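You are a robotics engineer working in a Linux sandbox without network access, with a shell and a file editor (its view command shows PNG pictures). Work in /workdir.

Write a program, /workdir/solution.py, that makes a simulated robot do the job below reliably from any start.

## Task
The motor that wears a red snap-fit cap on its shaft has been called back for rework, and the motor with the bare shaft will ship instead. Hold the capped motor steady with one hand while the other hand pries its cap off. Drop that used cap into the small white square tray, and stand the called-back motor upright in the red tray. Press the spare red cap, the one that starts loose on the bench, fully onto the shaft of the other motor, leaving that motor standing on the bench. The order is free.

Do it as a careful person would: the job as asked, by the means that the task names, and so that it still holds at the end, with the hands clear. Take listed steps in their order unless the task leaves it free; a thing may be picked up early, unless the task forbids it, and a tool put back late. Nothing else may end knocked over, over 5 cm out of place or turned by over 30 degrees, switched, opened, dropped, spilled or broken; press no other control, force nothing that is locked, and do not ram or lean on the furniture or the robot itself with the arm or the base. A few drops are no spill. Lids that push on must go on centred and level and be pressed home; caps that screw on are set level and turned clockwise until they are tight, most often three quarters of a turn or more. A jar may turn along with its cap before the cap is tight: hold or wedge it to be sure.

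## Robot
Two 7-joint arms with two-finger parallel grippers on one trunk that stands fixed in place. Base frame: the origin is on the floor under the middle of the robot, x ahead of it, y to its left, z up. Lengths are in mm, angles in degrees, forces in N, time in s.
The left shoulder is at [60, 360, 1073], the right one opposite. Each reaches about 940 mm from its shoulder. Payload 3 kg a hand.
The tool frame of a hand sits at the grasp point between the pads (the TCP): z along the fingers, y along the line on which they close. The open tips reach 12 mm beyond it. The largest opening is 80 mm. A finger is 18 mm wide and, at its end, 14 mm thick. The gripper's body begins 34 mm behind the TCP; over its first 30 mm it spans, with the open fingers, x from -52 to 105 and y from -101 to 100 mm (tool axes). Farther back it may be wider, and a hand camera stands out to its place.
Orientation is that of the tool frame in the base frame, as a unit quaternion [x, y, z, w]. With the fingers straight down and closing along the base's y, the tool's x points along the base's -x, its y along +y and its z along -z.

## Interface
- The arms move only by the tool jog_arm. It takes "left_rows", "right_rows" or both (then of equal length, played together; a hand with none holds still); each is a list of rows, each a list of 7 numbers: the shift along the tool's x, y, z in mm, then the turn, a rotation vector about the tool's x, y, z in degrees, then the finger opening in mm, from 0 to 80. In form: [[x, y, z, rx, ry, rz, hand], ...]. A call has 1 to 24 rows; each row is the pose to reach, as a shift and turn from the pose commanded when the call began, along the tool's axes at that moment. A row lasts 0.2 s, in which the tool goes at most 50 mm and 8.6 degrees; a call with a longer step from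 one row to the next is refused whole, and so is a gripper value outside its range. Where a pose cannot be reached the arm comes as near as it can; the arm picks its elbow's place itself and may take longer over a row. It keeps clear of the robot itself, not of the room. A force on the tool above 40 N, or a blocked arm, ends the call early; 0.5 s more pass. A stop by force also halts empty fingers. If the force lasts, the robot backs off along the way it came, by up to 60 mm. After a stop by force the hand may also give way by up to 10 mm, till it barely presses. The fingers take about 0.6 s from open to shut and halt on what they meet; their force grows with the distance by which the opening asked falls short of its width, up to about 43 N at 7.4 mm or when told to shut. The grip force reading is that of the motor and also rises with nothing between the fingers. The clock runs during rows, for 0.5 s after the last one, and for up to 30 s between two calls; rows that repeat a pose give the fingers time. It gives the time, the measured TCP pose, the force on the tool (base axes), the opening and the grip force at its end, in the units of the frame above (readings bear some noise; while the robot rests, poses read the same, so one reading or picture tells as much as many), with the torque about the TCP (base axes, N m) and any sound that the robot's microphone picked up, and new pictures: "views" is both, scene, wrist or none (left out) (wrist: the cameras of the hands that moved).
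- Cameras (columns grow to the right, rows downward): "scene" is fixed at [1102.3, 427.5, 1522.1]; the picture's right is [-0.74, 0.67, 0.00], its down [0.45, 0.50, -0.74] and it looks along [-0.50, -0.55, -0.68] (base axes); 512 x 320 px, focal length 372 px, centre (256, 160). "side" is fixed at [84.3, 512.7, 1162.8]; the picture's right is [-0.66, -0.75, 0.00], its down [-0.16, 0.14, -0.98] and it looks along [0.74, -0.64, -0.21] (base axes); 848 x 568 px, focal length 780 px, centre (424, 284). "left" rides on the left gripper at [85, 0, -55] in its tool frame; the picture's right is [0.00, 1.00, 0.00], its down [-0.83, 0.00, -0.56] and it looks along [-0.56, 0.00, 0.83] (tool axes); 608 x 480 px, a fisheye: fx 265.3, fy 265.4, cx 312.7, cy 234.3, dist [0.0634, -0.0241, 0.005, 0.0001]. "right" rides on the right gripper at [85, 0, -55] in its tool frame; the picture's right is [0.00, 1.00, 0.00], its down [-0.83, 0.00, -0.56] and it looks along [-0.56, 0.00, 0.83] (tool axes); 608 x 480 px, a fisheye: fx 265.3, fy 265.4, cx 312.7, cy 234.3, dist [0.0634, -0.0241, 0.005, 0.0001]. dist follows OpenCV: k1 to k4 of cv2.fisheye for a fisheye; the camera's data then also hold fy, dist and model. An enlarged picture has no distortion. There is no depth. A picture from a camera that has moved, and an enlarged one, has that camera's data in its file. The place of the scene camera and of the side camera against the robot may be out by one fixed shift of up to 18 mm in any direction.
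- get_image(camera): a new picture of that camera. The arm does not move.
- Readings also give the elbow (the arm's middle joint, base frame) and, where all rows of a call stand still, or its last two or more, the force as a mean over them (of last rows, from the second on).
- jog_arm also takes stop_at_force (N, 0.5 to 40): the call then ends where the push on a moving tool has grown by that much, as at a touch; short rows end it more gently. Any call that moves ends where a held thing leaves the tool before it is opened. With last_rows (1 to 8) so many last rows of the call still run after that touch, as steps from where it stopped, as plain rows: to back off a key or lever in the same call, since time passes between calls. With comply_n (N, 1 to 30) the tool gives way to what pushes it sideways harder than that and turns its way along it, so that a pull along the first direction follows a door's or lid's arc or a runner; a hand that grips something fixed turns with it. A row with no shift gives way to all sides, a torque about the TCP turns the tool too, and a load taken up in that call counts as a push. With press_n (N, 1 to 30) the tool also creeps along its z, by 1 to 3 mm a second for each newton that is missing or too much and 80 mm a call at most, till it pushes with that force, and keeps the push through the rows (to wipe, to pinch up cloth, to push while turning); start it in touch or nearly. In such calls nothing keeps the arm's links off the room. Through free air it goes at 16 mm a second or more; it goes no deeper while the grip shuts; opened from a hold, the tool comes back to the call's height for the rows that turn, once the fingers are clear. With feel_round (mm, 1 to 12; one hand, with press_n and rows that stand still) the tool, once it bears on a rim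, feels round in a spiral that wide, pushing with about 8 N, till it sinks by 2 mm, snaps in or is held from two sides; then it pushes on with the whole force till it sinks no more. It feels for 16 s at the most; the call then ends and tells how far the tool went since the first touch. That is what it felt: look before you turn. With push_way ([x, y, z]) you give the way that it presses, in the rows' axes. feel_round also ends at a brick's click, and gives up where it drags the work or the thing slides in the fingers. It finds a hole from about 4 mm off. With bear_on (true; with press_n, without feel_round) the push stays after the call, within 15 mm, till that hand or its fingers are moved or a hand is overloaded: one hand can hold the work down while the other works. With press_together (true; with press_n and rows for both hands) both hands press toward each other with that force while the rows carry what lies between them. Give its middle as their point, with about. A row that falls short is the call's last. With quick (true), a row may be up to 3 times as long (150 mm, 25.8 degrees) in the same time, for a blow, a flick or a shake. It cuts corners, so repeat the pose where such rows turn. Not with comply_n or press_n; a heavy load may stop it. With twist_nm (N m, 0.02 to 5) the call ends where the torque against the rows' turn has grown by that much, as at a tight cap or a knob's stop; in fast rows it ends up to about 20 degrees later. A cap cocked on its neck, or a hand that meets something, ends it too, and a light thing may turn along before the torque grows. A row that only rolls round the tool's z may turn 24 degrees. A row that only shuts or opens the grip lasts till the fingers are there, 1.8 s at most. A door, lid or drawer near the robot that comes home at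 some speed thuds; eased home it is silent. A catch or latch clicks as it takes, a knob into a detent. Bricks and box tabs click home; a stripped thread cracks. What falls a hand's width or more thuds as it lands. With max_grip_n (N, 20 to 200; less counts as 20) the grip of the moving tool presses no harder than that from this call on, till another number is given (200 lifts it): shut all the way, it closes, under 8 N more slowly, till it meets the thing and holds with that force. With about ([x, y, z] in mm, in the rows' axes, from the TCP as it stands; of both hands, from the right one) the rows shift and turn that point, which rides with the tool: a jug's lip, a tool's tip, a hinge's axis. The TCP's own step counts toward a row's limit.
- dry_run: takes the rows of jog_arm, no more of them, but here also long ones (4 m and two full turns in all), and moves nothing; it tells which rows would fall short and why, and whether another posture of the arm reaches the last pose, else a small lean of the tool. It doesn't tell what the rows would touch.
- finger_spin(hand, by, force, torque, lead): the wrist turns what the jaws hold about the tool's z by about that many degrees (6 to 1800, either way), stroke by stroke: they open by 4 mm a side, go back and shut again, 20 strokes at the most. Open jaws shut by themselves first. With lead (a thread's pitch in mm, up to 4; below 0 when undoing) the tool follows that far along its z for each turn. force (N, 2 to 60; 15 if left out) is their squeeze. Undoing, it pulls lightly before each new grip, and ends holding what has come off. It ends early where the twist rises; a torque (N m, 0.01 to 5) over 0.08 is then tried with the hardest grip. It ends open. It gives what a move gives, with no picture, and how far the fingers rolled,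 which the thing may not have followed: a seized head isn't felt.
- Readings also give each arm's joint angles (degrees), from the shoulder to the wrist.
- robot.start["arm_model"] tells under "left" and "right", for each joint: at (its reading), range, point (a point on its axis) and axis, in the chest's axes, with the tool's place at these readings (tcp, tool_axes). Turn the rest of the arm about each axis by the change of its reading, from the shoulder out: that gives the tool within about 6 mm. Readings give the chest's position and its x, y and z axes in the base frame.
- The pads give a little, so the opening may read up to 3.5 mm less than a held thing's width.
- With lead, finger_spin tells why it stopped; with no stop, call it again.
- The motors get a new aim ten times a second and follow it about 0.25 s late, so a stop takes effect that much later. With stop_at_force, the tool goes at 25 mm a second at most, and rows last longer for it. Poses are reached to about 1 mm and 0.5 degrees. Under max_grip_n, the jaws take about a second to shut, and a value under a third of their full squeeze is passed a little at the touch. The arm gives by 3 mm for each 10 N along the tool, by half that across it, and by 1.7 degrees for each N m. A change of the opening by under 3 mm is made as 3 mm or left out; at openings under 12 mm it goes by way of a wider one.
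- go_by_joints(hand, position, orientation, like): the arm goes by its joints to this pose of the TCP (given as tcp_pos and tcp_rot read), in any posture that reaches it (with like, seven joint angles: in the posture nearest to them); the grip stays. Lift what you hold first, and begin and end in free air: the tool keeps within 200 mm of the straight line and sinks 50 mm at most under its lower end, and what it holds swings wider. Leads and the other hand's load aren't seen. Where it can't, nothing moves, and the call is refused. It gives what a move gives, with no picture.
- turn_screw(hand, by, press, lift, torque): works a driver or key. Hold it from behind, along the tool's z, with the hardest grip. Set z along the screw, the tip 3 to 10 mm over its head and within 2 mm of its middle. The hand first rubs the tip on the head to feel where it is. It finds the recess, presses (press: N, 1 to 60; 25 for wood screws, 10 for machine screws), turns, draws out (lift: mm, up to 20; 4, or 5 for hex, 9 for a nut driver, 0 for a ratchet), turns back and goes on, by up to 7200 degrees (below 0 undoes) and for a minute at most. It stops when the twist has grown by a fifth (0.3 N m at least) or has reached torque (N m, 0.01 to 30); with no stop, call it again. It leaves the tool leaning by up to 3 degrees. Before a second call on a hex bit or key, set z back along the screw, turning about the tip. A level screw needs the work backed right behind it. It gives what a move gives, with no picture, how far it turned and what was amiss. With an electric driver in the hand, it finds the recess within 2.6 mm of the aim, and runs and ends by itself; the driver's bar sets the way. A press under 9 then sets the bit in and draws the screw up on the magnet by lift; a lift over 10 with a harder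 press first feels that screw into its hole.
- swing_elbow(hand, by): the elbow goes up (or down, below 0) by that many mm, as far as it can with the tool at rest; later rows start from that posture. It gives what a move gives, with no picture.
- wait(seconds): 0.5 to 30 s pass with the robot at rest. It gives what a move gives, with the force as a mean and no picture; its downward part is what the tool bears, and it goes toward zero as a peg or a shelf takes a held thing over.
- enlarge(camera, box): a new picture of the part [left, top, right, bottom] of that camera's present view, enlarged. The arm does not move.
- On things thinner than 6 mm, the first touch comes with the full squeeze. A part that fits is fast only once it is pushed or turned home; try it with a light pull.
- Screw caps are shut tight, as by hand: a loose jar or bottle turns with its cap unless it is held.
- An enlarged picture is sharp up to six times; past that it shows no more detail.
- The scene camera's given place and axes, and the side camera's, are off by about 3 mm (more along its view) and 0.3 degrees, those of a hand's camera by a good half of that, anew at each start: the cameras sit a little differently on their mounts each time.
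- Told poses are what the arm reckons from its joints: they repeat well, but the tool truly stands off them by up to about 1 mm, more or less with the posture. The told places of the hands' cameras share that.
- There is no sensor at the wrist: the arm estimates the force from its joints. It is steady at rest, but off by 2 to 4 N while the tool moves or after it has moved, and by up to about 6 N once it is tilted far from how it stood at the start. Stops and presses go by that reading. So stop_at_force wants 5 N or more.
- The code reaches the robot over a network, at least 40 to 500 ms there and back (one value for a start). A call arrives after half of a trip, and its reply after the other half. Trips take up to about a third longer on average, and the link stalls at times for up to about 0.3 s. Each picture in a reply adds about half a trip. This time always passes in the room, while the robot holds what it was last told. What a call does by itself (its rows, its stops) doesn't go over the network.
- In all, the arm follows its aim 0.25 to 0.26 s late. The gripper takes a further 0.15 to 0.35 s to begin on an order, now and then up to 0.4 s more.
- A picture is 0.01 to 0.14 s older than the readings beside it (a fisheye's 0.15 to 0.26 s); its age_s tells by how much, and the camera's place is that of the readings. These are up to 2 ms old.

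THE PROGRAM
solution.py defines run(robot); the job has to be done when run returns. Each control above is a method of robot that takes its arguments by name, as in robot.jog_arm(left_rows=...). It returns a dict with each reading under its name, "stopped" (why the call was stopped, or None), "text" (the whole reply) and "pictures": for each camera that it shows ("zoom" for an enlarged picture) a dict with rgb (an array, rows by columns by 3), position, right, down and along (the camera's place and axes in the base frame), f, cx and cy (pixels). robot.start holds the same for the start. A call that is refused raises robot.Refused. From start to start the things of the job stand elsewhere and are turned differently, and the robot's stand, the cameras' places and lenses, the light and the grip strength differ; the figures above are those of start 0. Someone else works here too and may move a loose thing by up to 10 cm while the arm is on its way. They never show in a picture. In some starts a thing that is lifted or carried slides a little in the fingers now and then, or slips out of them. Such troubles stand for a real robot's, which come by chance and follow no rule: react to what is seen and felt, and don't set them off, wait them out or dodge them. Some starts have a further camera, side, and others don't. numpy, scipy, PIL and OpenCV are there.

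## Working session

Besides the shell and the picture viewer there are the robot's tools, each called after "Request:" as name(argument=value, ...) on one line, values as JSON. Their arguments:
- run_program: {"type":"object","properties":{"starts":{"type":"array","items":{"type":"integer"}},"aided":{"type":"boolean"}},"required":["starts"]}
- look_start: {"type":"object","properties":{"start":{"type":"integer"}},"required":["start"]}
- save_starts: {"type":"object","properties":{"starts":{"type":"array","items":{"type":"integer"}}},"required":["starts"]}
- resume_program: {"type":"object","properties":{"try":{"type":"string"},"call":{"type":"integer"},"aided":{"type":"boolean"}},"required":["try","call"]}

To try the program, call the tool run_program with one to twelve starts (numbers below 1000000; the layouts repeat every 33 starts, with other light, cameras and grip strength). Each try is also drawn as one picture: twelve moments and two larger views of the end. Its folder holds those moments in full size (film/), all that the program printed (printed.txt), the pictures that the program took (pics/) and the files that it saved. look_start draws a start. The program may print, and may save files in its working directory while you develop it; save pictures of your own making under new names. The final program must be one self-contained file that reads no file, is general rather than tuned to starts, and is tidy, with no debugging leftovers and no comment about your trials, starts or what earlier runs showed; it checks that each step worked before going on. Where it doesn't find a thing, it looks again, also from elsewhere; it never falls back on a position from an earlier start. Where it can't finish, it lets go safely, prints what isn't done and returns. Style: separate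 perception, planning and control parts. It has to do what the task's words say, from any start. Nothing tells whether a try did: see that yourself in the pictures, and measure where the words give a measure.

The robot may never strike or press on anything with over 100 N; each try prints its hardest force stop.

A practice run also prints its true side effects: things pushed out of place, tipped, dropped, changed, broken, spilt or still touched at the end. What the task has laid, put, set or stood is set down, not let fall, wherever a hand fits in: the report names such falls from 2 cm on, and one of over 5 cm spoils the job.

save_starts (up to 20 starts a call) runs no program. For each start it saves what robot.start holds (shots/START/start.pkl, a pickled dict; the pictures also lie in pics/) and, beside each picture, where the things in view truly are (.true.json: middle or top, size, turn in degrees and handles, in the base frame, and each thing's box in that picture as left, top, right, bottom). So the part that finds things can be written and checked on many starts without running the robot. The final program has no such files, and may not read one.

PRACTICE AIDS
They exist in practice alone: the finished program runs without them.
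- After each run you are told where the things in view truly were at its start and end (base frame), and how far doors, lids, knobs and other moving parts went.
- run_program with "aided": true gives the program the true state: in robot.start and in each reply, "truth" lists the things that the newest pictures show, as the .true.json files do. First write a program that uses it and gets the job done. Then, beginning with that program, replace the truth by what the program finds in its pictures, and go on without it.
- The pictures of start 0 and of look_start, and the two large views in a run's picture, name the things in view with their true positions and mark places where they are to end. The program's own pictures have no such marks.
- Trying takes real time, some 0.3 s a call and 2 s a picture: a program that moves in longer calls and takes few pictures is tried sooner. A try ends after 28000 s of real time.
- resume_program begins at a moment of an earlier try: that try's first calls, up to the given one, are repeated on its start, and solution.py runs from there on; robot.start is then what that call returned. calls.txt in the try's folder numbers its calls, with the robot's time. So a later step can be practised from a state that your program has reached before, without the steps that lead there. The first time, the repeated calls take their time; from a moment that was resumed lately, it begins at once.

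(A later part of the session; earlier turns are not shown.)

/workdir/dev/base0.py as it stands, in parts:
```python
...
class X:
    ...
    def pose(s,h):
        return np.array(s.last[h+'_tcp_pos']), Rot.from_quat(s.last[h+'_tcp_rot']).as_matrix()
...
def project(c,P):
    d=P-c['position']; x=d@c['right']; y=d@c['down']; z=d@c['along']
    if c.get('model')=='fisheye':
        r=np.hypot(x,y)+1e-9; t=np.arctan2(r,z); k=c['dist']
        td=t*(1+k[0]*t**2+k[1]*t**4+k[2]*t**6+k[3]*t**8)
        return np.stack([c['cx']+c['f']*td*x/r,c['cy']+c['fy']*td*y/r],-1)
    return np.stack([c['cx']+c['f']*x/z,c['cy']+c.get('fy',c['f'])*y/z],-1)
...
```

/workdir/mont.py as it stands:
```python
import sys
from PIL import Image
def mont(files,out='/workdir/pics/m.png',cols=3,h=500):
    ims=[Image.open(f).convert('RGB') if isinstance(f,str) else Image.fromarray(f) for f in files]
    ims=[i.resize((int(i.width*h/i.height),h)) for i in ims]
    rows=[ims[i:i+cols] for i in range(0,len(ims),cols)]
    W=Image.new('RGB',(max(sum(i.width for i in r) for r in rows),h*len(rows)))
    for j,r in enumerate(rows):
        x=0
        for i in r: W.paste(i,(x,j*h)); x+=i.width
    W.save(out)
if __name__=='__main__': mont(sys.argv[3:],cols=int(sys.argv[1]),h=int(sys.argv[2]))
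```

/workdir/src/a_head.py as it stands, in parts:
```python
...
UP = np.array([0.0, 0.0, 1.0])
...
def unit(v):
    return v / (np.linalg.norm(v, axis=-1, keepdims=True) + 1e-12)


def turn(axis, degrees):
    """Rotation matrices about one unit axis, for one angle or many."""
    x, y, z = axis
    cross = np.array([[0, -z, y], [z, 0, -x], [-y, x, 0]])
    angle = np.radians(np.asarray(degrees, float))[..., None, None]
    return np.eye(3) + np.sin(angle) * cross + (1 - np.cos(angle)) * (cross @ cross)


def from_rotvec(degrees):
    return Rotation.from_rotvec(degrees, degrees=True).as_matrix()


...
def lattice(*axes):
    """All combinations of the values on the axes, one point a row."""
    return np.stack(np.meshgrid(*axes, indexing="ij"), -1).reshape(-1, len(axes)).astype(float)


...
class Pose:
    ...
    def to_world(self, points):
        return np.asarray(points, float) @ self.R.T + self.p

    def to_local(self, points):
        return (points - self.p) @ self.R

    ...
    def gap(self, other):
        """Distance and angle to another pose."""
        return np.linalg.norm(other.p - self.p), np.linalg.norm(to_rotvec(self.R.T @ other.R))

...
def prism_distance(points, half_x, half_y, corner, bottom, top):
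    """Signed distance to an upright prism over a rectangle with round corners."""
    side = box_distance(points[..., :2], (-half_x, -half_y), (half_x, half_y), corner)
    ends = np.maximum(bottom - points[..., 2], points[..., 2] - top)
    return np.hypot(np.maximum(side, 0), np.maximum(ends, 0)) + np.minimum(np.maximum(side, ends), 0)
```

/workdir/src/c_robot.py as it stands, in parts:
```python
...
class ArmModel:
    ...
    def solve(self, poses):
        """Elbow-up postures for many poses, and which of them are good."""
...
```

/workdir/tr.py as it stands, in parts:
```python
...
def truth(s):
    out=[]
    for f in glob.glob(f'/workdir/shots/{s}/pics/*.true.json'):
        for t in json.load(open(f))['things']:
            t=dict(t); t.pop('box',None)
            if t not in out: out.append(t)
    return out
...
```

View /workdir/pics/m.png

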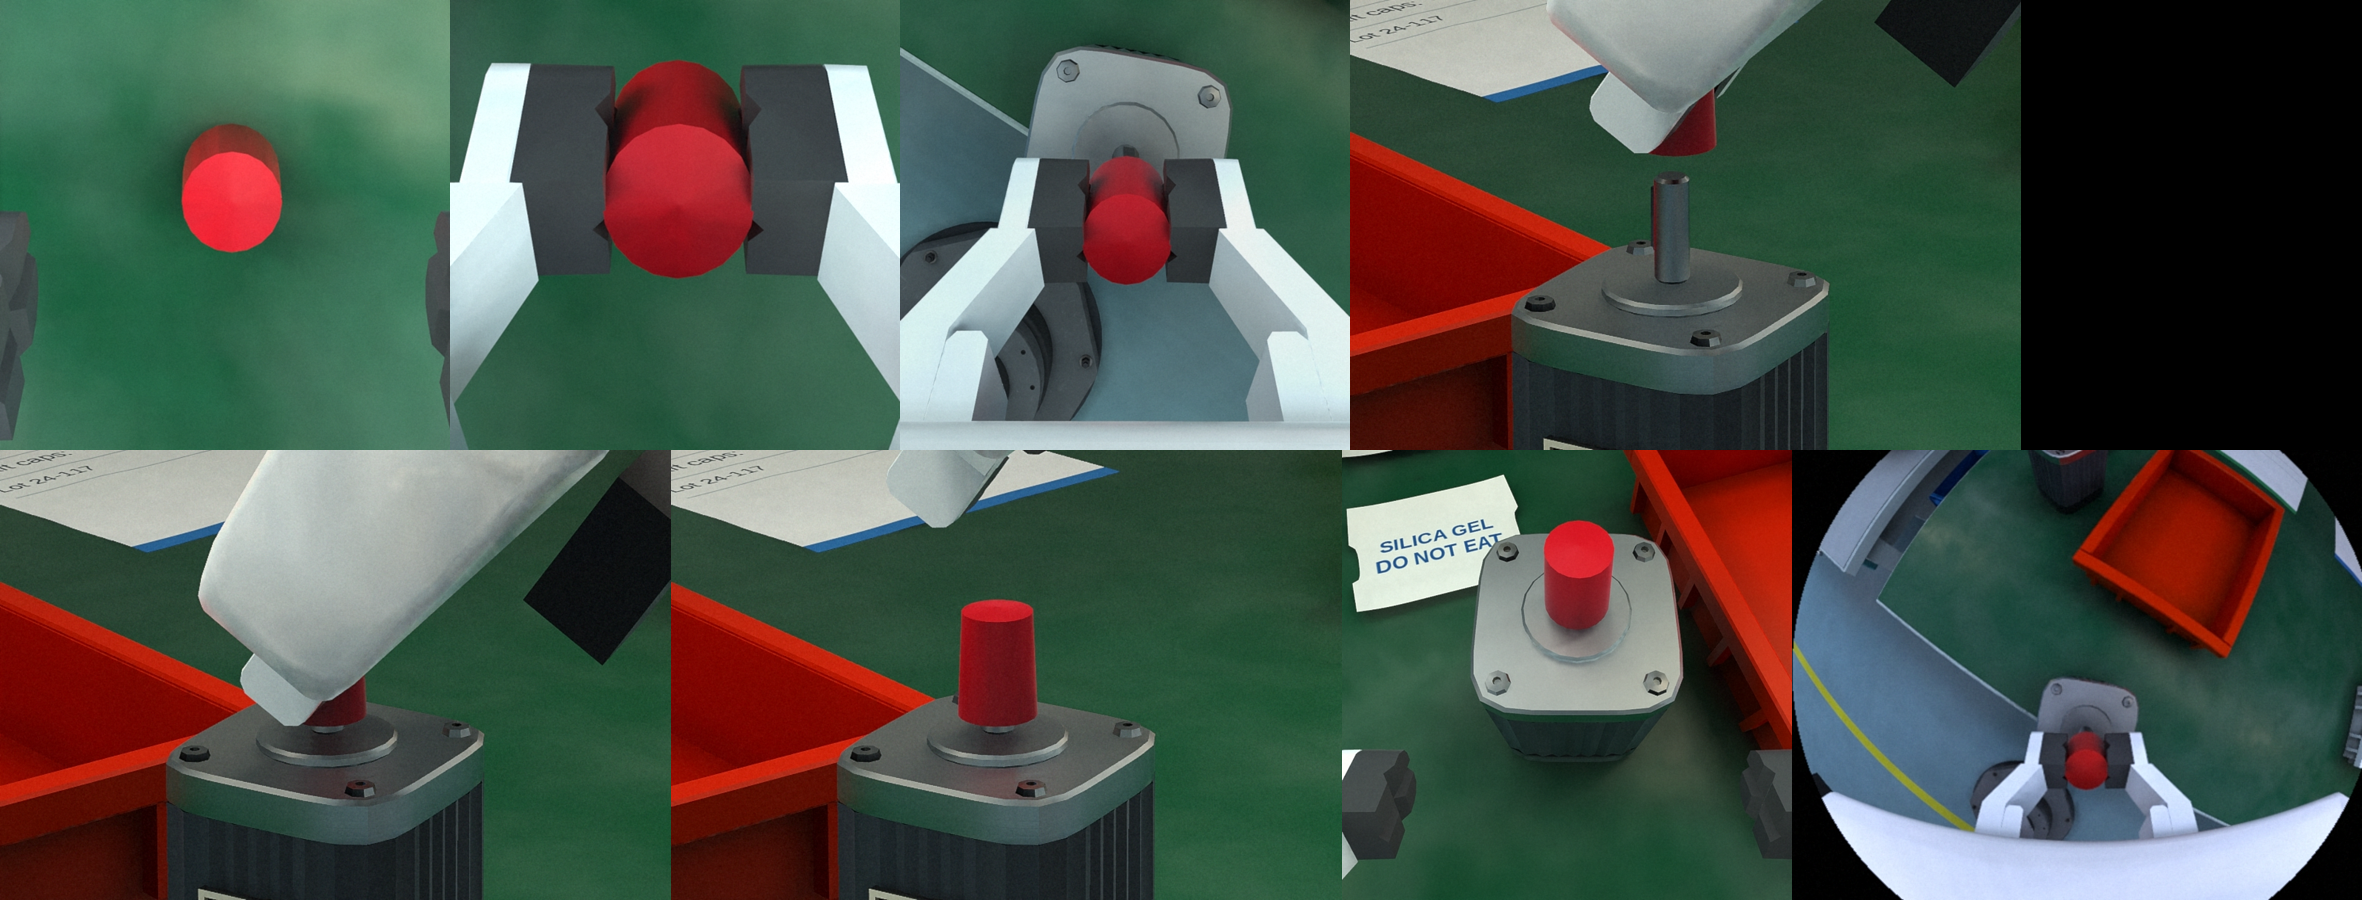

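```bash
cd /workdir; cat > dev/col.py <<'E'
import sys; sys.path[:0]=['/workdir','/workdir/dev']
from base0 import *; import cv2,glob; from tr import truth
S={k:[] for k in 'mat floor tray cap plate body cup carton hand'.split()}
for d in sorted(glob.glob('/workdir/shots/*')):
    s=int(d.split('/')[-1]); st=pickle.load(open(d+'/start.pkl','rb')); T=truth(s)
    B=[t for t in T if t['name']=='finished motor'][0]['foot_top_z'][0]
    for h in('left','right'):
        c=st['pictures'][h]; im=cv2.GaussianBlur(c['rgb'],(0,0),1).astype(float)
        def add(k,P):
            u,v=project(c,np.array([P],float))[0]
            if 30<u<580 and 0<v<295: S[k].append((s,*im[int(v),int(u)],*im[455,312]))
        S['hand'].append((s,*im[455,312],*im[455,312])); S['floor'].append((s,*im[90,312],*im[455,312]))
        M=[t for t in T if t['name']=='finished motor']
        for t in T:
            n=t['name']
            if n=='finished motor': add('plate',np.array(t['centre'])+[-15,0,44]); add('body',np.array(t['centre'])-[0,0,20])
            if n=='red rework tray' and 'top' in t: add('tray',t['top'])
            if n=='shaft cap': add('cap',t['centre'])
            if n=='white counting cup': add('cup',t['centre']); add('mat',[t['centre'][0]-20,t['centre'][1]+120,B])
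            if n=='shipping carton': add('carton',t['centre'])
np.set_printoptions(precision=2,suppress=True,linewidth=200)
for k,v in S.items():
    v=np.array(v); 
    if not len(v): continue
    L=np.log(v[:,1:4]+6); W=np.log(v[:,4:]+6); q=[0,10,50,90,100]
    print(k,len(v),'g-r',np.percentile(L[:,1]-L[:,0],q),'g-b',np.percentile(L[:,1]-L[:,2],q),'max',np.percentile(v[:,1:4].max(1),q).round())
    L=L-W; print('   wb     ',np.percentile(L[:,1]-L[:,0],q),'g-b',np.percentile(L[:,1]-L[:,2],q),np.percentile(L.max(1),q))
from mont import mont
mont([f'/workdir/shots/{s}/pics/000_{h}.png' for s in (4,14,18,21,27,30) for h in('left','right')],cols=4,h=380)
E
python3 dev/col.py
```

```text
mat 62 g-r [-0.01  0.25  0.54  0.82  0.9 ] g-b [-0.1   0.05  0.19  0.34  0.39] max [ 25.  47.  63.  96. 223.]
   wb      [-0.09  0.16  0.47  0.7   0.84] g-b [-0.03  0.13  0.25  0.37  0.44] [-1.71 -1.14 -0.91 -0.52  0.28]
floor 80 g-r [-0.01  0.11  0.22  0.33  0.75] g-b [-0.32 -0.2  -0.1   0.01  0.34] max [ 47.  74.  92. 120. 180.]
   wb      [-0.04  0.07  0.12  0.23  0.63] g-b [-0.22 -0.13 -0.05  0.05  0.33] [-1.05 -0.75 -0.6  -0.4   0.3 ]
tray 41 g-r [-1.89 -1.8  -1.51 -1.22 -1.15] g-b [-0.6  -0.39 -0.02  0.44  1.42] max [ 79. 108. 127. 166. 218.]
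   wb      [-1.98 -1.91 -1.64 -1.26 -1.21] g-b [-0.56 -0.34  0.05  0.49  1.45] [-0.59 -0.35 -0.15 -0.01  0.32]
cap 74 g-r [-2.06 -1.76 -1.41 -1.17 -0.9 ] g-b [-0.92 -0.46 -0.06  0.65  1.43] max [ 51.  74. 114. 153. 206.]
   wb      [-2.11 -1.85 -1.47 -1.23 -0.89] g-b [-0.82 -0.39 -0.03  0.66  1.48] [-0.99 -0.66 -0.29 -0.02  0.41]
plate 108 g-r [-0.08 -0.03  0.05  0.12  0.19] g-b [-0.16 -0.09 -0.02  0.04  0.1 ] max [ 94. 108. 149. 204. 245.]
   wb      [-0.12 -0.08 -0.04  0.01  0.04] g-b [-0.08 -0.01  0.02  0.07  0.13] [-0.67 -0.38 -0.12  0.17  0.38]
body 135 g-r [-0.06  0.03  0.14  0.27  0.54] g-b [-0.27 -0.17 -0.06  0.06  0.27] max [ 20.  30.  43. 141. 244.]
   wb      [-0.13 -0.05  0.06  0.14  0.4 ] g-b [-0.11 -0.08 -0.02  0.09  0.34] [-1.79 -1.59 -1.35 -0.2   0.37]
cup 51 g-r [-0.06 -0.03  0.04  0.13  0.16] g-b [-0.12 -0.07  0.    0.07  0.09] max [ 90. 127. 154. 215. 254.]
   wb      [-0.08 -0.07 -0.03 -0.    0.03] g-b [-0.    0.02  0.05  0.08  0.09] [-0.55 -0.25 -0.02  0.34  0.42]
carton 12 g-r [-0.33 -0.3  -0.26 -0.13 -0.12] g-b [0.27 0.3  0.38 0.52 0.66] max [ 60.  65.  86. 104. 123.]
   wb      [-0.39 -0.34 -0.3  -0.27 -0.26] g-b [0.35 0.4  0.45 0.49 0.7 ] [-1.25 -0.79 -0.57 -0.28 -0.23]
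hand 80 g-r [-0.02  0.01  0.07  0.16  0.2 ] g-b [-0.22 -0.12 -0.06  0.03  0.05] max [134. 150. 173. 196. 255.]
   wb      [0. 0. 0. 0. 0.] g-b [0. 0. 0. 0. 0.] [0. 0. 0. 0. 0.]
```

View /workdir/pics/m.png

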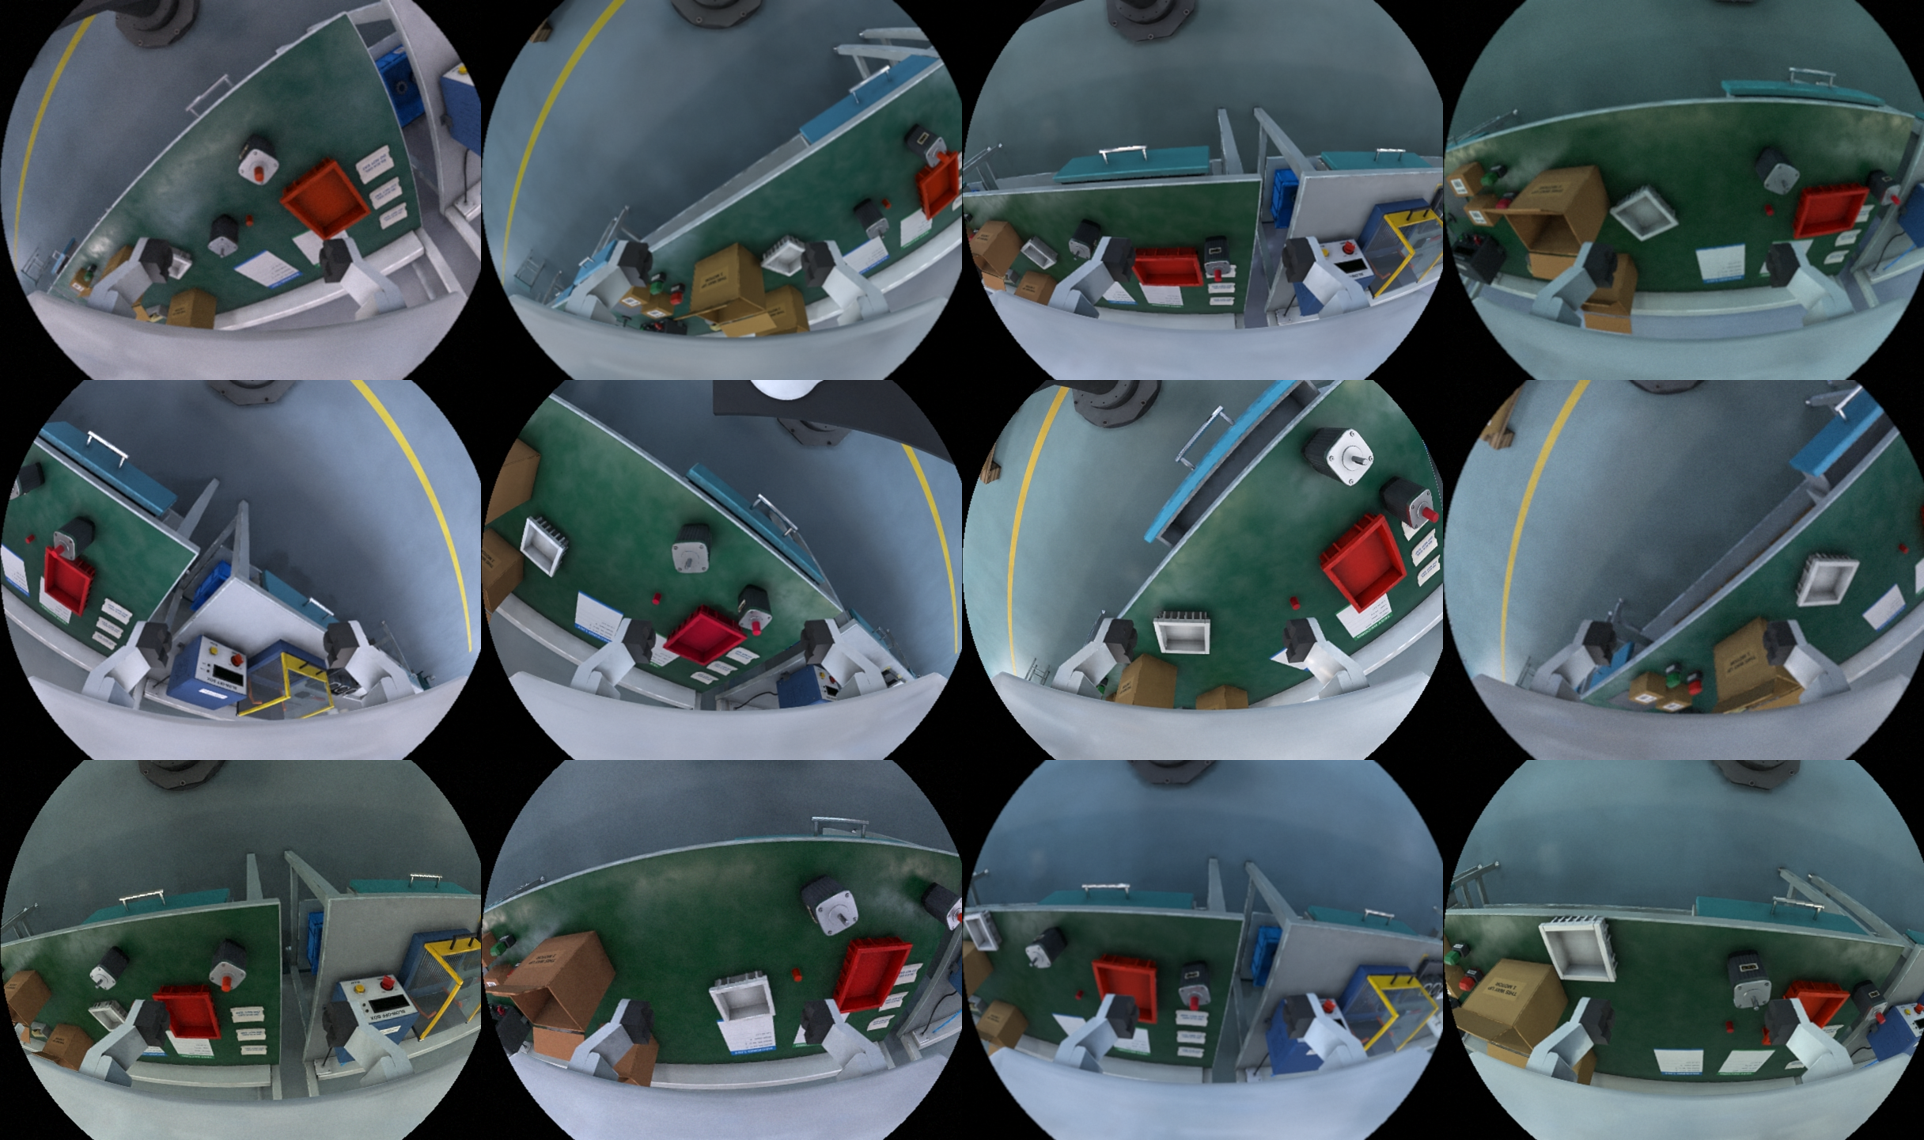

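```bash
cd /workdir; cat > src/b1_shapes.py <<'E'
# =============================================================================
# Shapes of the things; each has its origin in the middle of its foot
# =============================================================================

MOTOR_HALF, MOTOR_TOP, SHAFT_TOP = 30.0, 86.0, 112.0
CAP_RADIUS, CAP_LENGTH = 8.4, 25.0
CAP_SEAT = 91.4          # height of a seated cap's mouth over the motor's foot
TRAY_FLOOR, TRAY_RIM = 4.0, 12.0


def circle(radius, centre=(0.0, 0.0), count=24):
    angle = np.arange(count) * 2 * np.pi / count
    return radius * np.stack([np.cos(angle), np.sin(angle)], 1) + centre


def round_square(half, power=5.0):
    ring = circle(1.0, count=32)
    return half * ring / (np.abs(ring) ** power).sum(1, keepdims=True) ** (1 / power)


def rectangle(half_x, half_y, centre=(0.0, 0.0)):
    return np.array([[1, 1], [-1, 1], [-1, -1], [1, -1]]) * [half_x, half_y] + np.array(centre)


class Solid:
    """A convex part between a lower and an upper outline, with a colour class."""

    def __init__(self, lower, upper, bottom, top, colour):
        self.colour = colour
        self.lower = np.column_stack([lower, np.full(len(lower), bottom)])
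        self.upper = np.column_stack([upper, np.full(len(upper), top)])
        sides = unit(np.cross(np.roll(self.lower, -1, 0) - self.lower, self.upper - self.lower))
        self.normals = np.vstack([sides, -UP, UP])
        self.offsets = np.r_[np.sum(sides * self.lower, 1), -bottom, top]

    def edges(self, eye):
        """Start and end points of the rims and outlines that face the eye."""
        facing = self.normals @ eye > self.offsets
        side = facing[:-2]
        low, high, outline = side | facing[-2], side | facing[-1], side != np.roll(side, 1)
        starts = np.vstack([self.lower[low], self.upper[high], self.lower[outline]])
        ends = np.vstack([np.roll(self.lower, -1, 0)[low], np.roll(self.upper, -1, 0)[high], self.upper[outline]])
        return starts, ends

    def entry(self, eye, rays):
        """How many ray lengths from the eye each ray enters; infinity where it misses."""
        slope = rays @ self.normals.T
        at = (self.offsets - self.normals @ eye) / np.where(slope == 0, 1e-12, slope)
        enter = np.where(slope < 0, at, 0).max(1)
        leave = np.where(slope >= 0, at, np.inf).min(1)
        return np.where(enter < leave, enter, np.inf)


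@dataclass(frozen=True, eq=False)
class Rest:
    """A way to lie on the bench, and the outlines that it shows from above at one level."""
    pose: Pose
    symmetry: float
    level: float
    colour: str
    outlines: tuple


@dataclass(frozen=True, eq=False)
class Shape:
    solids: tuple
    prisms: tuple      # its bulk, as arguments of prism_distance
    rests: tuple
    height: float
    hollow: tuple = None

    def distance(self, points):
        bulk = np.min([prism_distance(points, *prism) for prism in self.prisms], 0)
        if self.hollow is None:
            return bulk
        return np.maximum(bulk, -prism_distance(points, *self.hollow, 0, TRAY_FLOOR, 1e4))

    def entry(self, eye, rays):
        return np.array([solid.entry(eye, rays) for solid in self.solids])

    def edge_points(self, eye, pitch):
        """Points on the edges that the eye sees, with the edges' directions."""
        starts, ends = (np.vstack(part) for part in zip(*(solid.edges(eye) for solid in self.solids)))
        runs = ends - starts
        stops = np.r_[0, np.cumsum(np.linalg.norm(np.cross(runs, unit(starts - eye)), axis=1))]
        marks = np.arange(pitch / 2, stops[-1], pitch)
        index = np.searchsorted(stops, marks) - 1
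        points = starts[index] + runs[index] * ((marks - stops[index]) / np.diff(stops)[index])[:, None]
        rays = points - eye
        open_ = self.entry(eye, rays).min(0) > 1 - 1.0 / np.linalg.norm(rays, axis=1)
        return points[open_], unit(runs[index][open_])

    @cached_property
    def balls(self):
        """Small balls over the surface, for the clearance of a carried thing."""
        rings = []
        for half_x, half_y, corner, bottom, top in self.prisms:
            ring = circle(half_x - 2, count=8) if corner == half_x else round_square(1.0)[::2] * [half_x, half_y]
            for z in np.linspace(bottom + 2, top - 2, int((top - bottom) / 22) + 2):
                rings.append(np.column_stack([ring, np.tile([z, 2.0], (len(ring), 1))]))
        return np.vstack(rings)


UPRIGHT = Pose(np.zeros(3), np.eye(3))


def on_side(length, radius):
    return Pose(np.array([-length / 2, 0.0, radius]), turn((0, 1, 0), 90))


def upside_down(height):
    return Pose(height * UP, turn((0, 1, 0), 180))


def column(outline, bottom, top, colour):
    return Solid(outline, outline, bottom, top, colour)


def cap_solid(mouth):
    return Solid(circle(CAP_RADIUS), circle(7.3), mouth, mouth + CAP_LENGTH, "red")


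def motor_shape(capped):
    solids = [column(round_square(MOTOR_HALF), 0, 75, "dark"),
              column(round_square(MOTOR_HALF - 0.3), 75, MOTOR_TOP - 0.5, "pale"),
              column(circle(15), MOTOR_TOP, MOTOR_TOP + 2, "pale"),
              cap_solid(CAP_SEAT) if capped else column(circle(4), MOTOR_TOP + 2, SHAFT_TOP - 0.5, "pale")]
    tip = (CAP_RADIUS,) * 3 + (MOTOR_TOP, CAP_SEAT + CAP_LENGTH) if capped else (4, 4, 4, MOTOR_TOP, SHAFT_TOP)
    rests = (Rest(UPRIGHT, 90, MOTOR_TOP, "pale", (round_square(MOTOR_HALF),)),
             Rest(on_side(MOTOR_TOP, MOTOR_HALF), 360, 48, "dark", (rectangle(37.5, 29, (-5.5, 0)),)))
    return Shape(tuple(solids), ((MOTOR_HALF, MOTOR_HALF, 12, 0, MOTOR_TOP), tip), rests, MOTOR_TOP)


def tray_shape(half_x, half_y, height, colour):
    hollow = (half_x - TRAY_RIM, half_y - TRAY_RIM)
    body = rectangle(half_x - 8, half_y - 8)
    solids = (column(body, 0, height - 9, colour),
              column(rectangle(half_x, half_y), height - 9, height, colour),
              column(rectangle(*hollow), height, height + 0.01, colour))
    symmetry = 90 if half_x == half_y else 180
    rests = (Rest(UPRIGHT, symmetry, height, colour, (rectangle(half_x, half_y), rectangle(*hollow))),
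             Rest(upside_down(height), symmetry, height, colour, (body,)))
    return Shape(solids, ((half_x, half_y, 0, 0, height),), rests, height, hollow)


BARE_MOTOR, CAPPED_MOTOR = motor_shape(False), motor_shape(True)
RED_TRAY, WHITE_TRAY = tray_shape(100, 75, 45, "red"), tray_shape(60, 60, 40, "pale")
CAP = Shape((cap_solid(0), column(circle(4.3), -0.01, 0, "red")), ((CAP_RADIUS,) * 3 + (0, CAP_LENGTH),),
            (Rest(UPRIGHT, 1, 16, "red", (circle(8.5),)),
             Rest(on_side(CAP_LENGTH, 8), 360, 8, "red", (rectangle(12.5, 8),)),
             Rest(upside_down(CAP_LENGTH), 1, 16, "red", (circle(8.5),))), CAP_LENGTH)


@dataclass(frozen=True, eq=False)
class Thing:
    shape: Shape
    pose: Pose

    @property
    def middle(self):
        return self.pose.to_world([0, 0, self.shape.height / 2])

    @property
    def axis(self):
        return self.pose.R[:, 2]

    @property
    def upright(self):
        return self.axis[2] > 0.97

    def at(self, pose):
        return Thing(self.shape, pose)

    def distance(self, points):
        return self.shape.distance(self.pose.to_local(points))

    def contains(self, other):
        """Whether this tray has the other thing within its walls."""
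        return self.upright and bool((np.abs(self.pose.to_local(other.middle)[:2]) < self.shape.hollow).all())


E
cat > src/b2_view.py <<'E'
# =============================================================================
# Perception
# =============================================================================

def ramp(value, zero, one):
    return np.clip((value - zero) / (one - zero), 0, 1)


def sample(image, uv):
    """Bilinear values of a picture at pixel positions of any array shape."""
    flat = uv.reshape(-1, 2).astype(np.float32)
    padded = np.resize(flat, (len(flat) // 1024 + 1, 1024, 2))
    values = cv2.remap(image, padded, None, cv2.INTER_LINEAR, borderMode=cv2.BORDER_REPLICATE)
    return values.reshape((-1,) + image.shape[2:])[:len(flat)].reshape(uv.shape[:-1] + image.shape[2:])


class View:
    """One picture: its camera, its colour classes, and what the robot hides in it."""

    STRIDE = 4
    FISHEYE_LIMIT = np.radians(62)

    def __init__(self, picture, robot_balls):
        self.rgb = np.asarray(picture["rgb"], np.float32)
        self.size = np.array(self.rgb.shape[1::-1])
        axes = np.column_stack([picture["right"], picture["down"], picture["along"]])
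        self.camera = Pose(np.array(picture["position"], float), axes)
        self.eye = self.camera.p
        self.focal = np.array([picture["f"], picture.get("fy", picture["f"])])
        self.centre = np.array([picture["cx"], picture["cy"]]) - 0.5
        self.bend = np.array(picture["dist"]) if picture.get("model") == "fisheye" else None
        self.robot_balls = robot_balls

    def _bent(self, angle):
        return angle * np.polyval(np.r_[self.bend[::-1], 1], angle ** 2)

    def project(self, points):
        """Pixel positions; far outside the picture for points outside the lens's field."""
        local = self.camera.to_local(points)
        if self.bend is None:
            scale, inside = 1 / np.maximum(local[..., 2], 1), local[..., 2] > 1
        else:
            off_axis = np.hypot(local[..., 0], local[..., 1]) + 1e-9
            angle = np.arctan2(off_axis, local[..., 2])
            scale, inside = self._bent(angle) / off_axis, angle < self.FISHEYE_LIMIT
        return np.where(inside[..., None], self.centre + self.focal * local[..., :2] * scale[..., None], -1e3)

    def rays(self, uv):
        plane = (uv - self.centre) / self.focal
        if self.bend is not None:
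            radius = np.linalg.norm(plane, axis=-1, keepdims=True) + 1e-9
            angles = np.linspace(0, 1.5, 150)
            plane = plane * np.tan(np.interp(radius, self._bent(angles), angles)) / radius
        return unit(np.concatenate([plane, np.ones(plane.shape[:-1] + (1,))], -1)) @ self.camera.R.T

    def mm_per_pixel(self, point):
        return np.linalg.norm(point - self.eye) / self.focal[0]

    @cached_property
    def _robot_depth(self):
        columns, rows = (np.arange(self.STRIDE / 2, n + self.STRIDE, self.STRIDE) for n in self.size)
        rays = self.rays(lattice(columns, rows)).astype(np.float32)
        depth = np.full(len(rays), np.inf, np.float32)
        for *centre, radius in self.robot_balls:
            offset = (centre - self.eye).astype(np.float32)
            radius += 1.0 if radius < 5 else 3.0
            if np.linalg.norm(offset) > radius + 15:
                along = rays @ offset
                hit = (along > 0) & (offset @ offset - along ** 2 < radius ** 2)
                depth[hit] = np.minimum(depth[hit], along[hit])
        return depth.reshape(len(columns), len(rows))

    def locate(self, points):
        """Pixel positions of the points, and which are in the picture and not behind the robot."""
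        uv = self.project(points)
        inside = ((uv > 2) & (uv < self.size - 3)).all(-1)
        cell = (np.clip(uv, 0, self.size - 1) / self.STRIDE).astype(int)
        nearer = np.linalg.norm(points - self.eye, axis=-1) < self._robot_depth[cell[..., 0], cell[..., 1]]
        return uv, inside & nearer

    @cached_property
    def _white(self):
        """A hand camera has the white gripper along its lower edge; else the brightest greys serve."""
        if self.bend is not None:
            width, height = self.size
            return np.median(self.rgb[height - 40:height - 10, width // 2 - 60:width // 2 + 60], (0, 1))
        pixels = self.rgb[::3, ::3].reshape(-1, 3)
        greys = pixels[pixels.min(1) > np.maximum(0.75 * pixels.max(1), 120)]
        return np.median(greys, 0) if len(greys) > 200 else np.full(3, 170.0)

    @cached_property
    def colours(self):
        """How well each pixel fits each colour class, from 0 to 1."""
        log = np.log((cv2.GaussianBlur(self.rgb, (0, 0), 0.8) + 6) / (self._white + 6)).astype(np.float32)
        over_red, over_blue, light = log[..., 1] - log[..., 0], log[..., 1] - log[..., 2], log.max(-1)
        green = ramp(over_red, 0.1, 0.25) * ramp(over_blue, 0.07, 0.15)
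        red = ramp(-over_red, 0.55, 0.9)
        brown = ramp(-over_red, 0.02, 0.12) * ramp(over_blue, 0.1, 0.2) * (1 - red)
        grey = ramp(np.abs(over_red + 0.02), 0.24, 0.12) * ramp(np.abs(over_blue - 0.02), 0.26, 0.15)
        dark = ramp(light, -0.8, -1.1) * ramp(np.abs(over_red - 0.05), 0.4, 0.2) * (1 - green)
        return {"green": green, "red": red, "pale": grey * ramp(light, -1.15, -0.85), "dark": dark,
                "foreign": np.maximum(brown, ramp(-over_blue, 0.28, 0.4) * (1 - red))}

    @cached_property
    def gradients(self):
        tones = cv2.GaussianBlur(np.sqrt(self.rgb + 10) * 16, (0, 0), 1.2 if self.bend is None else 0.7)
        return [cv2.Sobel(tones, cv2.CV_32F, *order, scale=1 / 8) for order in ((1, 0), (0, 1))]


def unhidden(view, points, others):
    """Which points none of the other things hides from the camera."""
    free = np.ones(len(points), bool)
    for other in others:
        eye = other.pose.to_local(view.eye)
        entry = other.shape.entry(eye, other.pose.to_local(points) - eye).min(0)
        hidden = entry < 0.99
        if other.shape.hollow and other.upright and hidden.any():
            at = eye + np.where(hidden, entry, 0)[:, None] * (other.pose.to_local(points) - eye)
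            hidden &= (np.abs(at[:, :2]) > other.shape.hollow).any(1)
        free &= ~hidden
    return free


def match_edges(thing, view, reach, others):
    """For points on the thing's edges: the offset in mm to the picture's edge, and its strength.

    Also gives the points, and the direction in space along which each offset counts.
    """
    scale = view.mm_per_pixel(thing.middle)
    pitch = max(1.5 * scale, thing.shape.prisms[0][0] / 25)
    local, runs = thing.shape.edge_points(thing.pose.to_local(view.eye), pitch)
    points, runs = thing.pose.to_world(local), runs @ thing.pose.R.T
    keep = view.locate(points)[1] & unhidden(view, points, others)
    points, runs = points[keep], runs[keep]
    across = unit(np.cross(runs, points - view.eye))
    uv = view.project(points)
    along = unit(view.project(points + 0.1 * runs) - uv)
    normal = along[:, ::-1] * [-1, 1]
    pixels_per_mm = 10 * np.sum((view.project(points + 0.1 * across) - uv) * normal, 1)
    offsets = np.linspace(-1, 1, 25) * max(reach, 2.5 * scale)
    probes = uv[:, None] + (pixels_per_mm[:, None] * offsets)[..., None] * normal[:, None]
    dx, dy = (sample(g, probes) for g in view.gradients)
    crossing, lengthwise = (np.linalg.norm(dx * d[:, None, :1] + dy * d[:, None, 1:], axis=-1) for d in (normal, along))
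    before, here, after = crossing[:, :-2], crossing[:, 1:-1], crossing[:, 2:]
    peak = (here >= before) & (here > after) & (here > 1.5 * lengthwise[:, 1:-1])
    merit = peak * np.sqrt(here) * (1 - 0.6 * np.abs(offsets[1:-1]) / offsets[-1])
    best = (np.arange(len(points)), merit.argmax(1))
    between = (before - after)[best] / np.minimum(2 * (before - 2 * here + after)[best], -1e-6)
    offset = offsets[1:-1][best[1]] + np.clip(between, -0.5, 0.5) * (offsets[1] - offsets[0])
    return offset, peak[best] * ramp(here[best], 1.0, 5.0), points, across


ON_BENCH = (30.0, 30.0, 0.01, 0.01, 0.01, 20.0)    # how far a fit may shift and turn a thing
ANY_HEIGHT = (30.0, 30.0, 10.0, 0.01, 0.01, 20.0)
ANY_POSE = (30.0, 30.0, 30.0, 20.0, 20.0, 20.0)


def fit(thing, views, freedom=ON_BENCH, reach=5.0, others=(), axes=np.eye(3)):
    """Move the thing, along and about the given axes, till its edges lie on the pictures' edges."""
    freedom, moved = np.array(freedom), np.zeros(6)
    for search in np.geomspace(reach, 0.7, 9):
        normal, pull = np.diag(1 / freedom ** 2), -moved / freedom ** 2
        middle = thing.middle
        for view in views:
            offset, strength, points, across = match_edges(thing, view, search, others)
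            spread = max(0.4 * search, view.mm_per_pixel(middle))
            weight = strength / (spread ** 2 + offset ** 2) / 4
            effect = np.hstack([across @ axes, np.radians(np.cross(points - middle, across)) @ axes])
            normal += effect.T @ (effect * weight[:, None])
            pull += effect.T @ (weight * offset)
        step = np.linalg.solve(normal, pull)
        moved += step
        swing = from_rotvec(axes @ step[3:])
        thing = thing.at(Pose(middle + axes @ step[:3] + swing @ (thing.pose.p - middle), swing @ thing.pose.R))
    return thing


def colour_match(thing, view, others):
    """Sums and counts of the class values on the thing, and of its main class just beside it."""
    prism = thing.shape.prisms[0]
    radius = 1.25 * np.linalg.norm([prism[0], prism[1], prism[4] / 2])
    sight = unit(thing.middle - view.eye)
    across = unit(np.cross(sight, [0.6, 0.8, 0.0]))
    steps = np.linspace(-radius, radius, 36)
    rays = thing.middle + lattice(steps, steps) @ [across, np.cross(sight, across)] - view.eye
    entries = thing.shape.entry(thing.pose.to_local(view.eye), rays @ thing.pose.R)
    on = np.isfinite(entries.min(0))
    points = view.eye + rays * np.where(on, entries.min(0), 1.0)[:, None]
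    uv, seen = view.locate(points)
    seen &= unhidden(view, points, others)
    values = np.array([sample(view.colours[solid.colour], uv) for solid in thing.shape.solids])
    beside = ndimage.binary_dilation(on.reshape(36, 36), iterations=3).ravel() & ~on
    inside = values[entries.argmin(0), np.arange(len(rays))][on & seen]
    outside = values[-1][beside & seen]
    return np.array([inside.sum(), len(inside), outside.sum(), len(outside), (on & seen).sum() / max(on.sum(), 1)])


@dataclass(frozen=True)
class Evidence:
    edges: float     # share of the edges that the pictures show
    colour: float    # how far the colours agree, on the thing and beside it
    seen: float      # how much of the thing is in sight, summed over the pictures

    @property
    def score(self):
        return self.edges * max(self.colour, 0.0) * min(self.seen / 0.3, 1.0)


def evidence(thing, views, others=()):
    hits, sums = [np.zeros(1)], np.zeros(5)
    for view in views:
        slack = max(1.0, 1.6 * view.mm_per_pixel(thing.middle))
        offset, strength, _, _ = match_edges(thing, view, 2 * slack, others)
        hits.append(strength * ramp(np.abs(offset), 1.3 * slack, 0.7 * slack))
        sums += colour_match(thing, view, others)
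    colour = sums[0] / max(sums[1], 1) - 0.7 * sums[2] / max(sums[3], 1)
    return Evidence(np.concatenate(hits).mean(), colour, sums[4])


E
cat > dev/common.py <<'E'
import sys,pickle,time,glob,os; sys.path[:0]=['/workdir']
from mont import mont
for _f in sorted(glob.glob('/workdir/src/*.py')): exec(compile(open(_f).read(),_f,'exec'))
np.set_printoptions(precision=2,suppress=True,linewidth=200)
def draw(view,things,k=1,crop=None):
    im=cv2.resize(view.rgb.astype(np.uint8),None,fx=k,fy=k,interpolation=cv2.INTER_CUBIC)
    for t in things:
        pts,_=t.shape.edge_points(t.pose.to_local(view.eye),5/k*view.mm_per_pixel(t.middle))
        uv,ok=view.locate(t.pose.to_world(pts))
        for u in uv[ok]: cv2.circle(im,tuple(int(x) for x in np.round(((u+.5)*k-.5)*8)),8,(255,255,0),-1,cv2.LINE_AA,3)
    return im
E
cat > dev/t3.py <<'E'
exec(open('/workdir/dev/common.py').read())
a=pickle.load(open('/workdir/runs/004_start0/pics.pkl','rb')); b=pickle.load(open('/workdir/runs/007_start0/pics.pkl','rb'))
a=[e for e in a if 'zoom' in e['cam']]; b=[e for e in b if 'zoom' in e['cam']]
M1=Thing(BARE_MOTOR,Pose(np.array([657,43,799.]),turn(UP,20))); M2=Thing(CAPPED_MOTOR,Pose(np.array([854,176,799.]),turn(UP,-110))); C=Thing(CAP,Pose(np.array([886,-122,799.]),np.eye(3)))
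out=[]
for e,t in((a[0],M1),(a[2],M1),(a[3],M2),(b[6],M2),(a[4],C),(b[0],C)):
    v=View(e['pic'],np.zeros((0,4))); f=fit(t,[v],ANY_HEIGHT if 'side' not in e['cam'] else (30,.01,30,.01,.01,20)); print(f.pose.p-t.pose.p,t.pose.gap(f.pose)[1],evidence(f,[v]))
    out.append(draw(v,[f]))
out[0]=out[0][:,200:650]
mont(out[:4],cols=4,h=608)
E
python3 dev/t3.py
```

```text
[ 3.09  0.   -3.66] 2.0804135116325275 Evidence(edges=np.float64(0.4984557284533624), colour=np.float64(0.36771196076332646), seen=np.float64(0.8915989159891599))
[ 2.93  2.26 -2.62] 0.6865035262484405 Evidence(edges=np.float64(0.8680569320458991), colour=np.float64(0.8187813118931939), seen=np.float64(1.0))
[ 1.56  3.22 -0.84] 0.8578376858283188 Evidence(edges=np.float64(0.9107966460183429), colour=np.float64(0.8121914147955296), seen=np.float64(0.9414893617021277))
[-0.96 -2.8  -2.54] 0.48391492980114026 Evidence(edges=np.float64(0.7867997336368237), colour=np.float64(0.7531313331566047), seen=np.float64(1.0))
[-3.35 -0.88 -1.44] 4.250866569324547 Evidence(edges=np.float64(0.9550096908787231), colour=np.float64(0.9360353868052737), seen=np.float64(1.0))
[ 3.82  0.13 10.48] 2.7108302533555646 Evidence(edges=np.float64(0.9937774967681274), colour=np.float64(0.8801727675762568), seen=np.float64(1.0))
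```

View /workdir/pics/m.png

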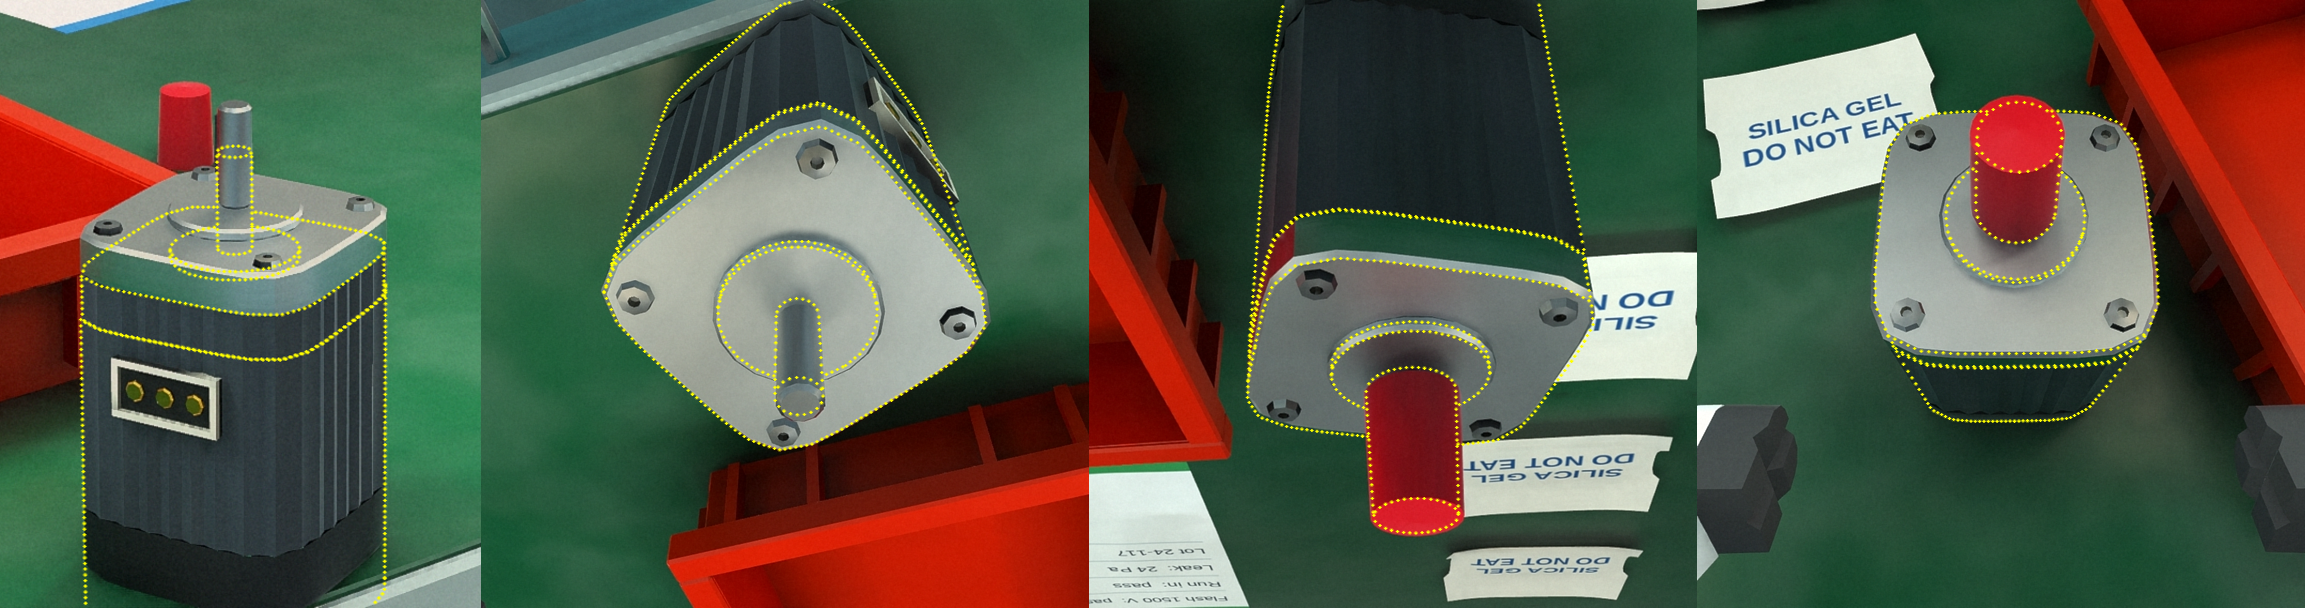

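```bash
cd /workdir; cat > dev/t4.py <<'E'
exec(open('/workdir/dev/common.py').read())
a=pickle.load(open('/workdir/runs/004_start0/pics.pkl','rb')); b=pickle.load(open('/workdir/runs/007_start0/pics.pkl','rb'))
a=[e for e in a if 'zoom' in e['cam']]; b=[e for e in b if 'zoom' in e['cam']]
def rect(e,o,ex,ey,xr,yr,k=12):
    v=View(e['pic'],np.zeros((0,4))); xs=np.arange(xr[0],xr[1],1/k); ys=np.arange(yr[1],yr[0],-1/k)
    P=o+xs[None,:,None]*ex+ys[:,None,None]*ey; im=(sample(v.rgb,v.project(P))**.8*3).clip(0,255).astype(np.uint8).copy()
    for x in range(xr[0],xr[1]):
        for y in range(yr[0],yr[1]):
            if x%2==0 and y%2==0: cv2.circle(im,((x-xr[0])*k,(yr[1]-y)*k),2 if x%10==0 and y%10==0 else 1,(255,255,0) if x%10==0 or y%10==0 else (0,0,255),-1)
    for y in range(yr[0],yr[1]):
        if y%10==0: cv2.putText(im,str(y),(0,(yr[1]-y)*k+5),0,.5,(255,255,255),1)
    return im
o=np.array([657,43,799.+6.5]); d=unit((o-a[0]['pic']['position'])*[1,1,0]); ex=np.cross(d,UP); o=o-1.5*ex
R=turn(UP,-110)
mont([rect(b[3],o,ex,UP,(-22,22),(60,126)),rect(b[5],o,ex,UP,(-22,22),(60,126)),rect(b[6],np.array([853.3,173.3,883]),R[:,0],R[:,1],(-33,33),(-33,33))],cols=3,h=792)
E
python3 dev/t4.py
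```

```text
(no output)
```

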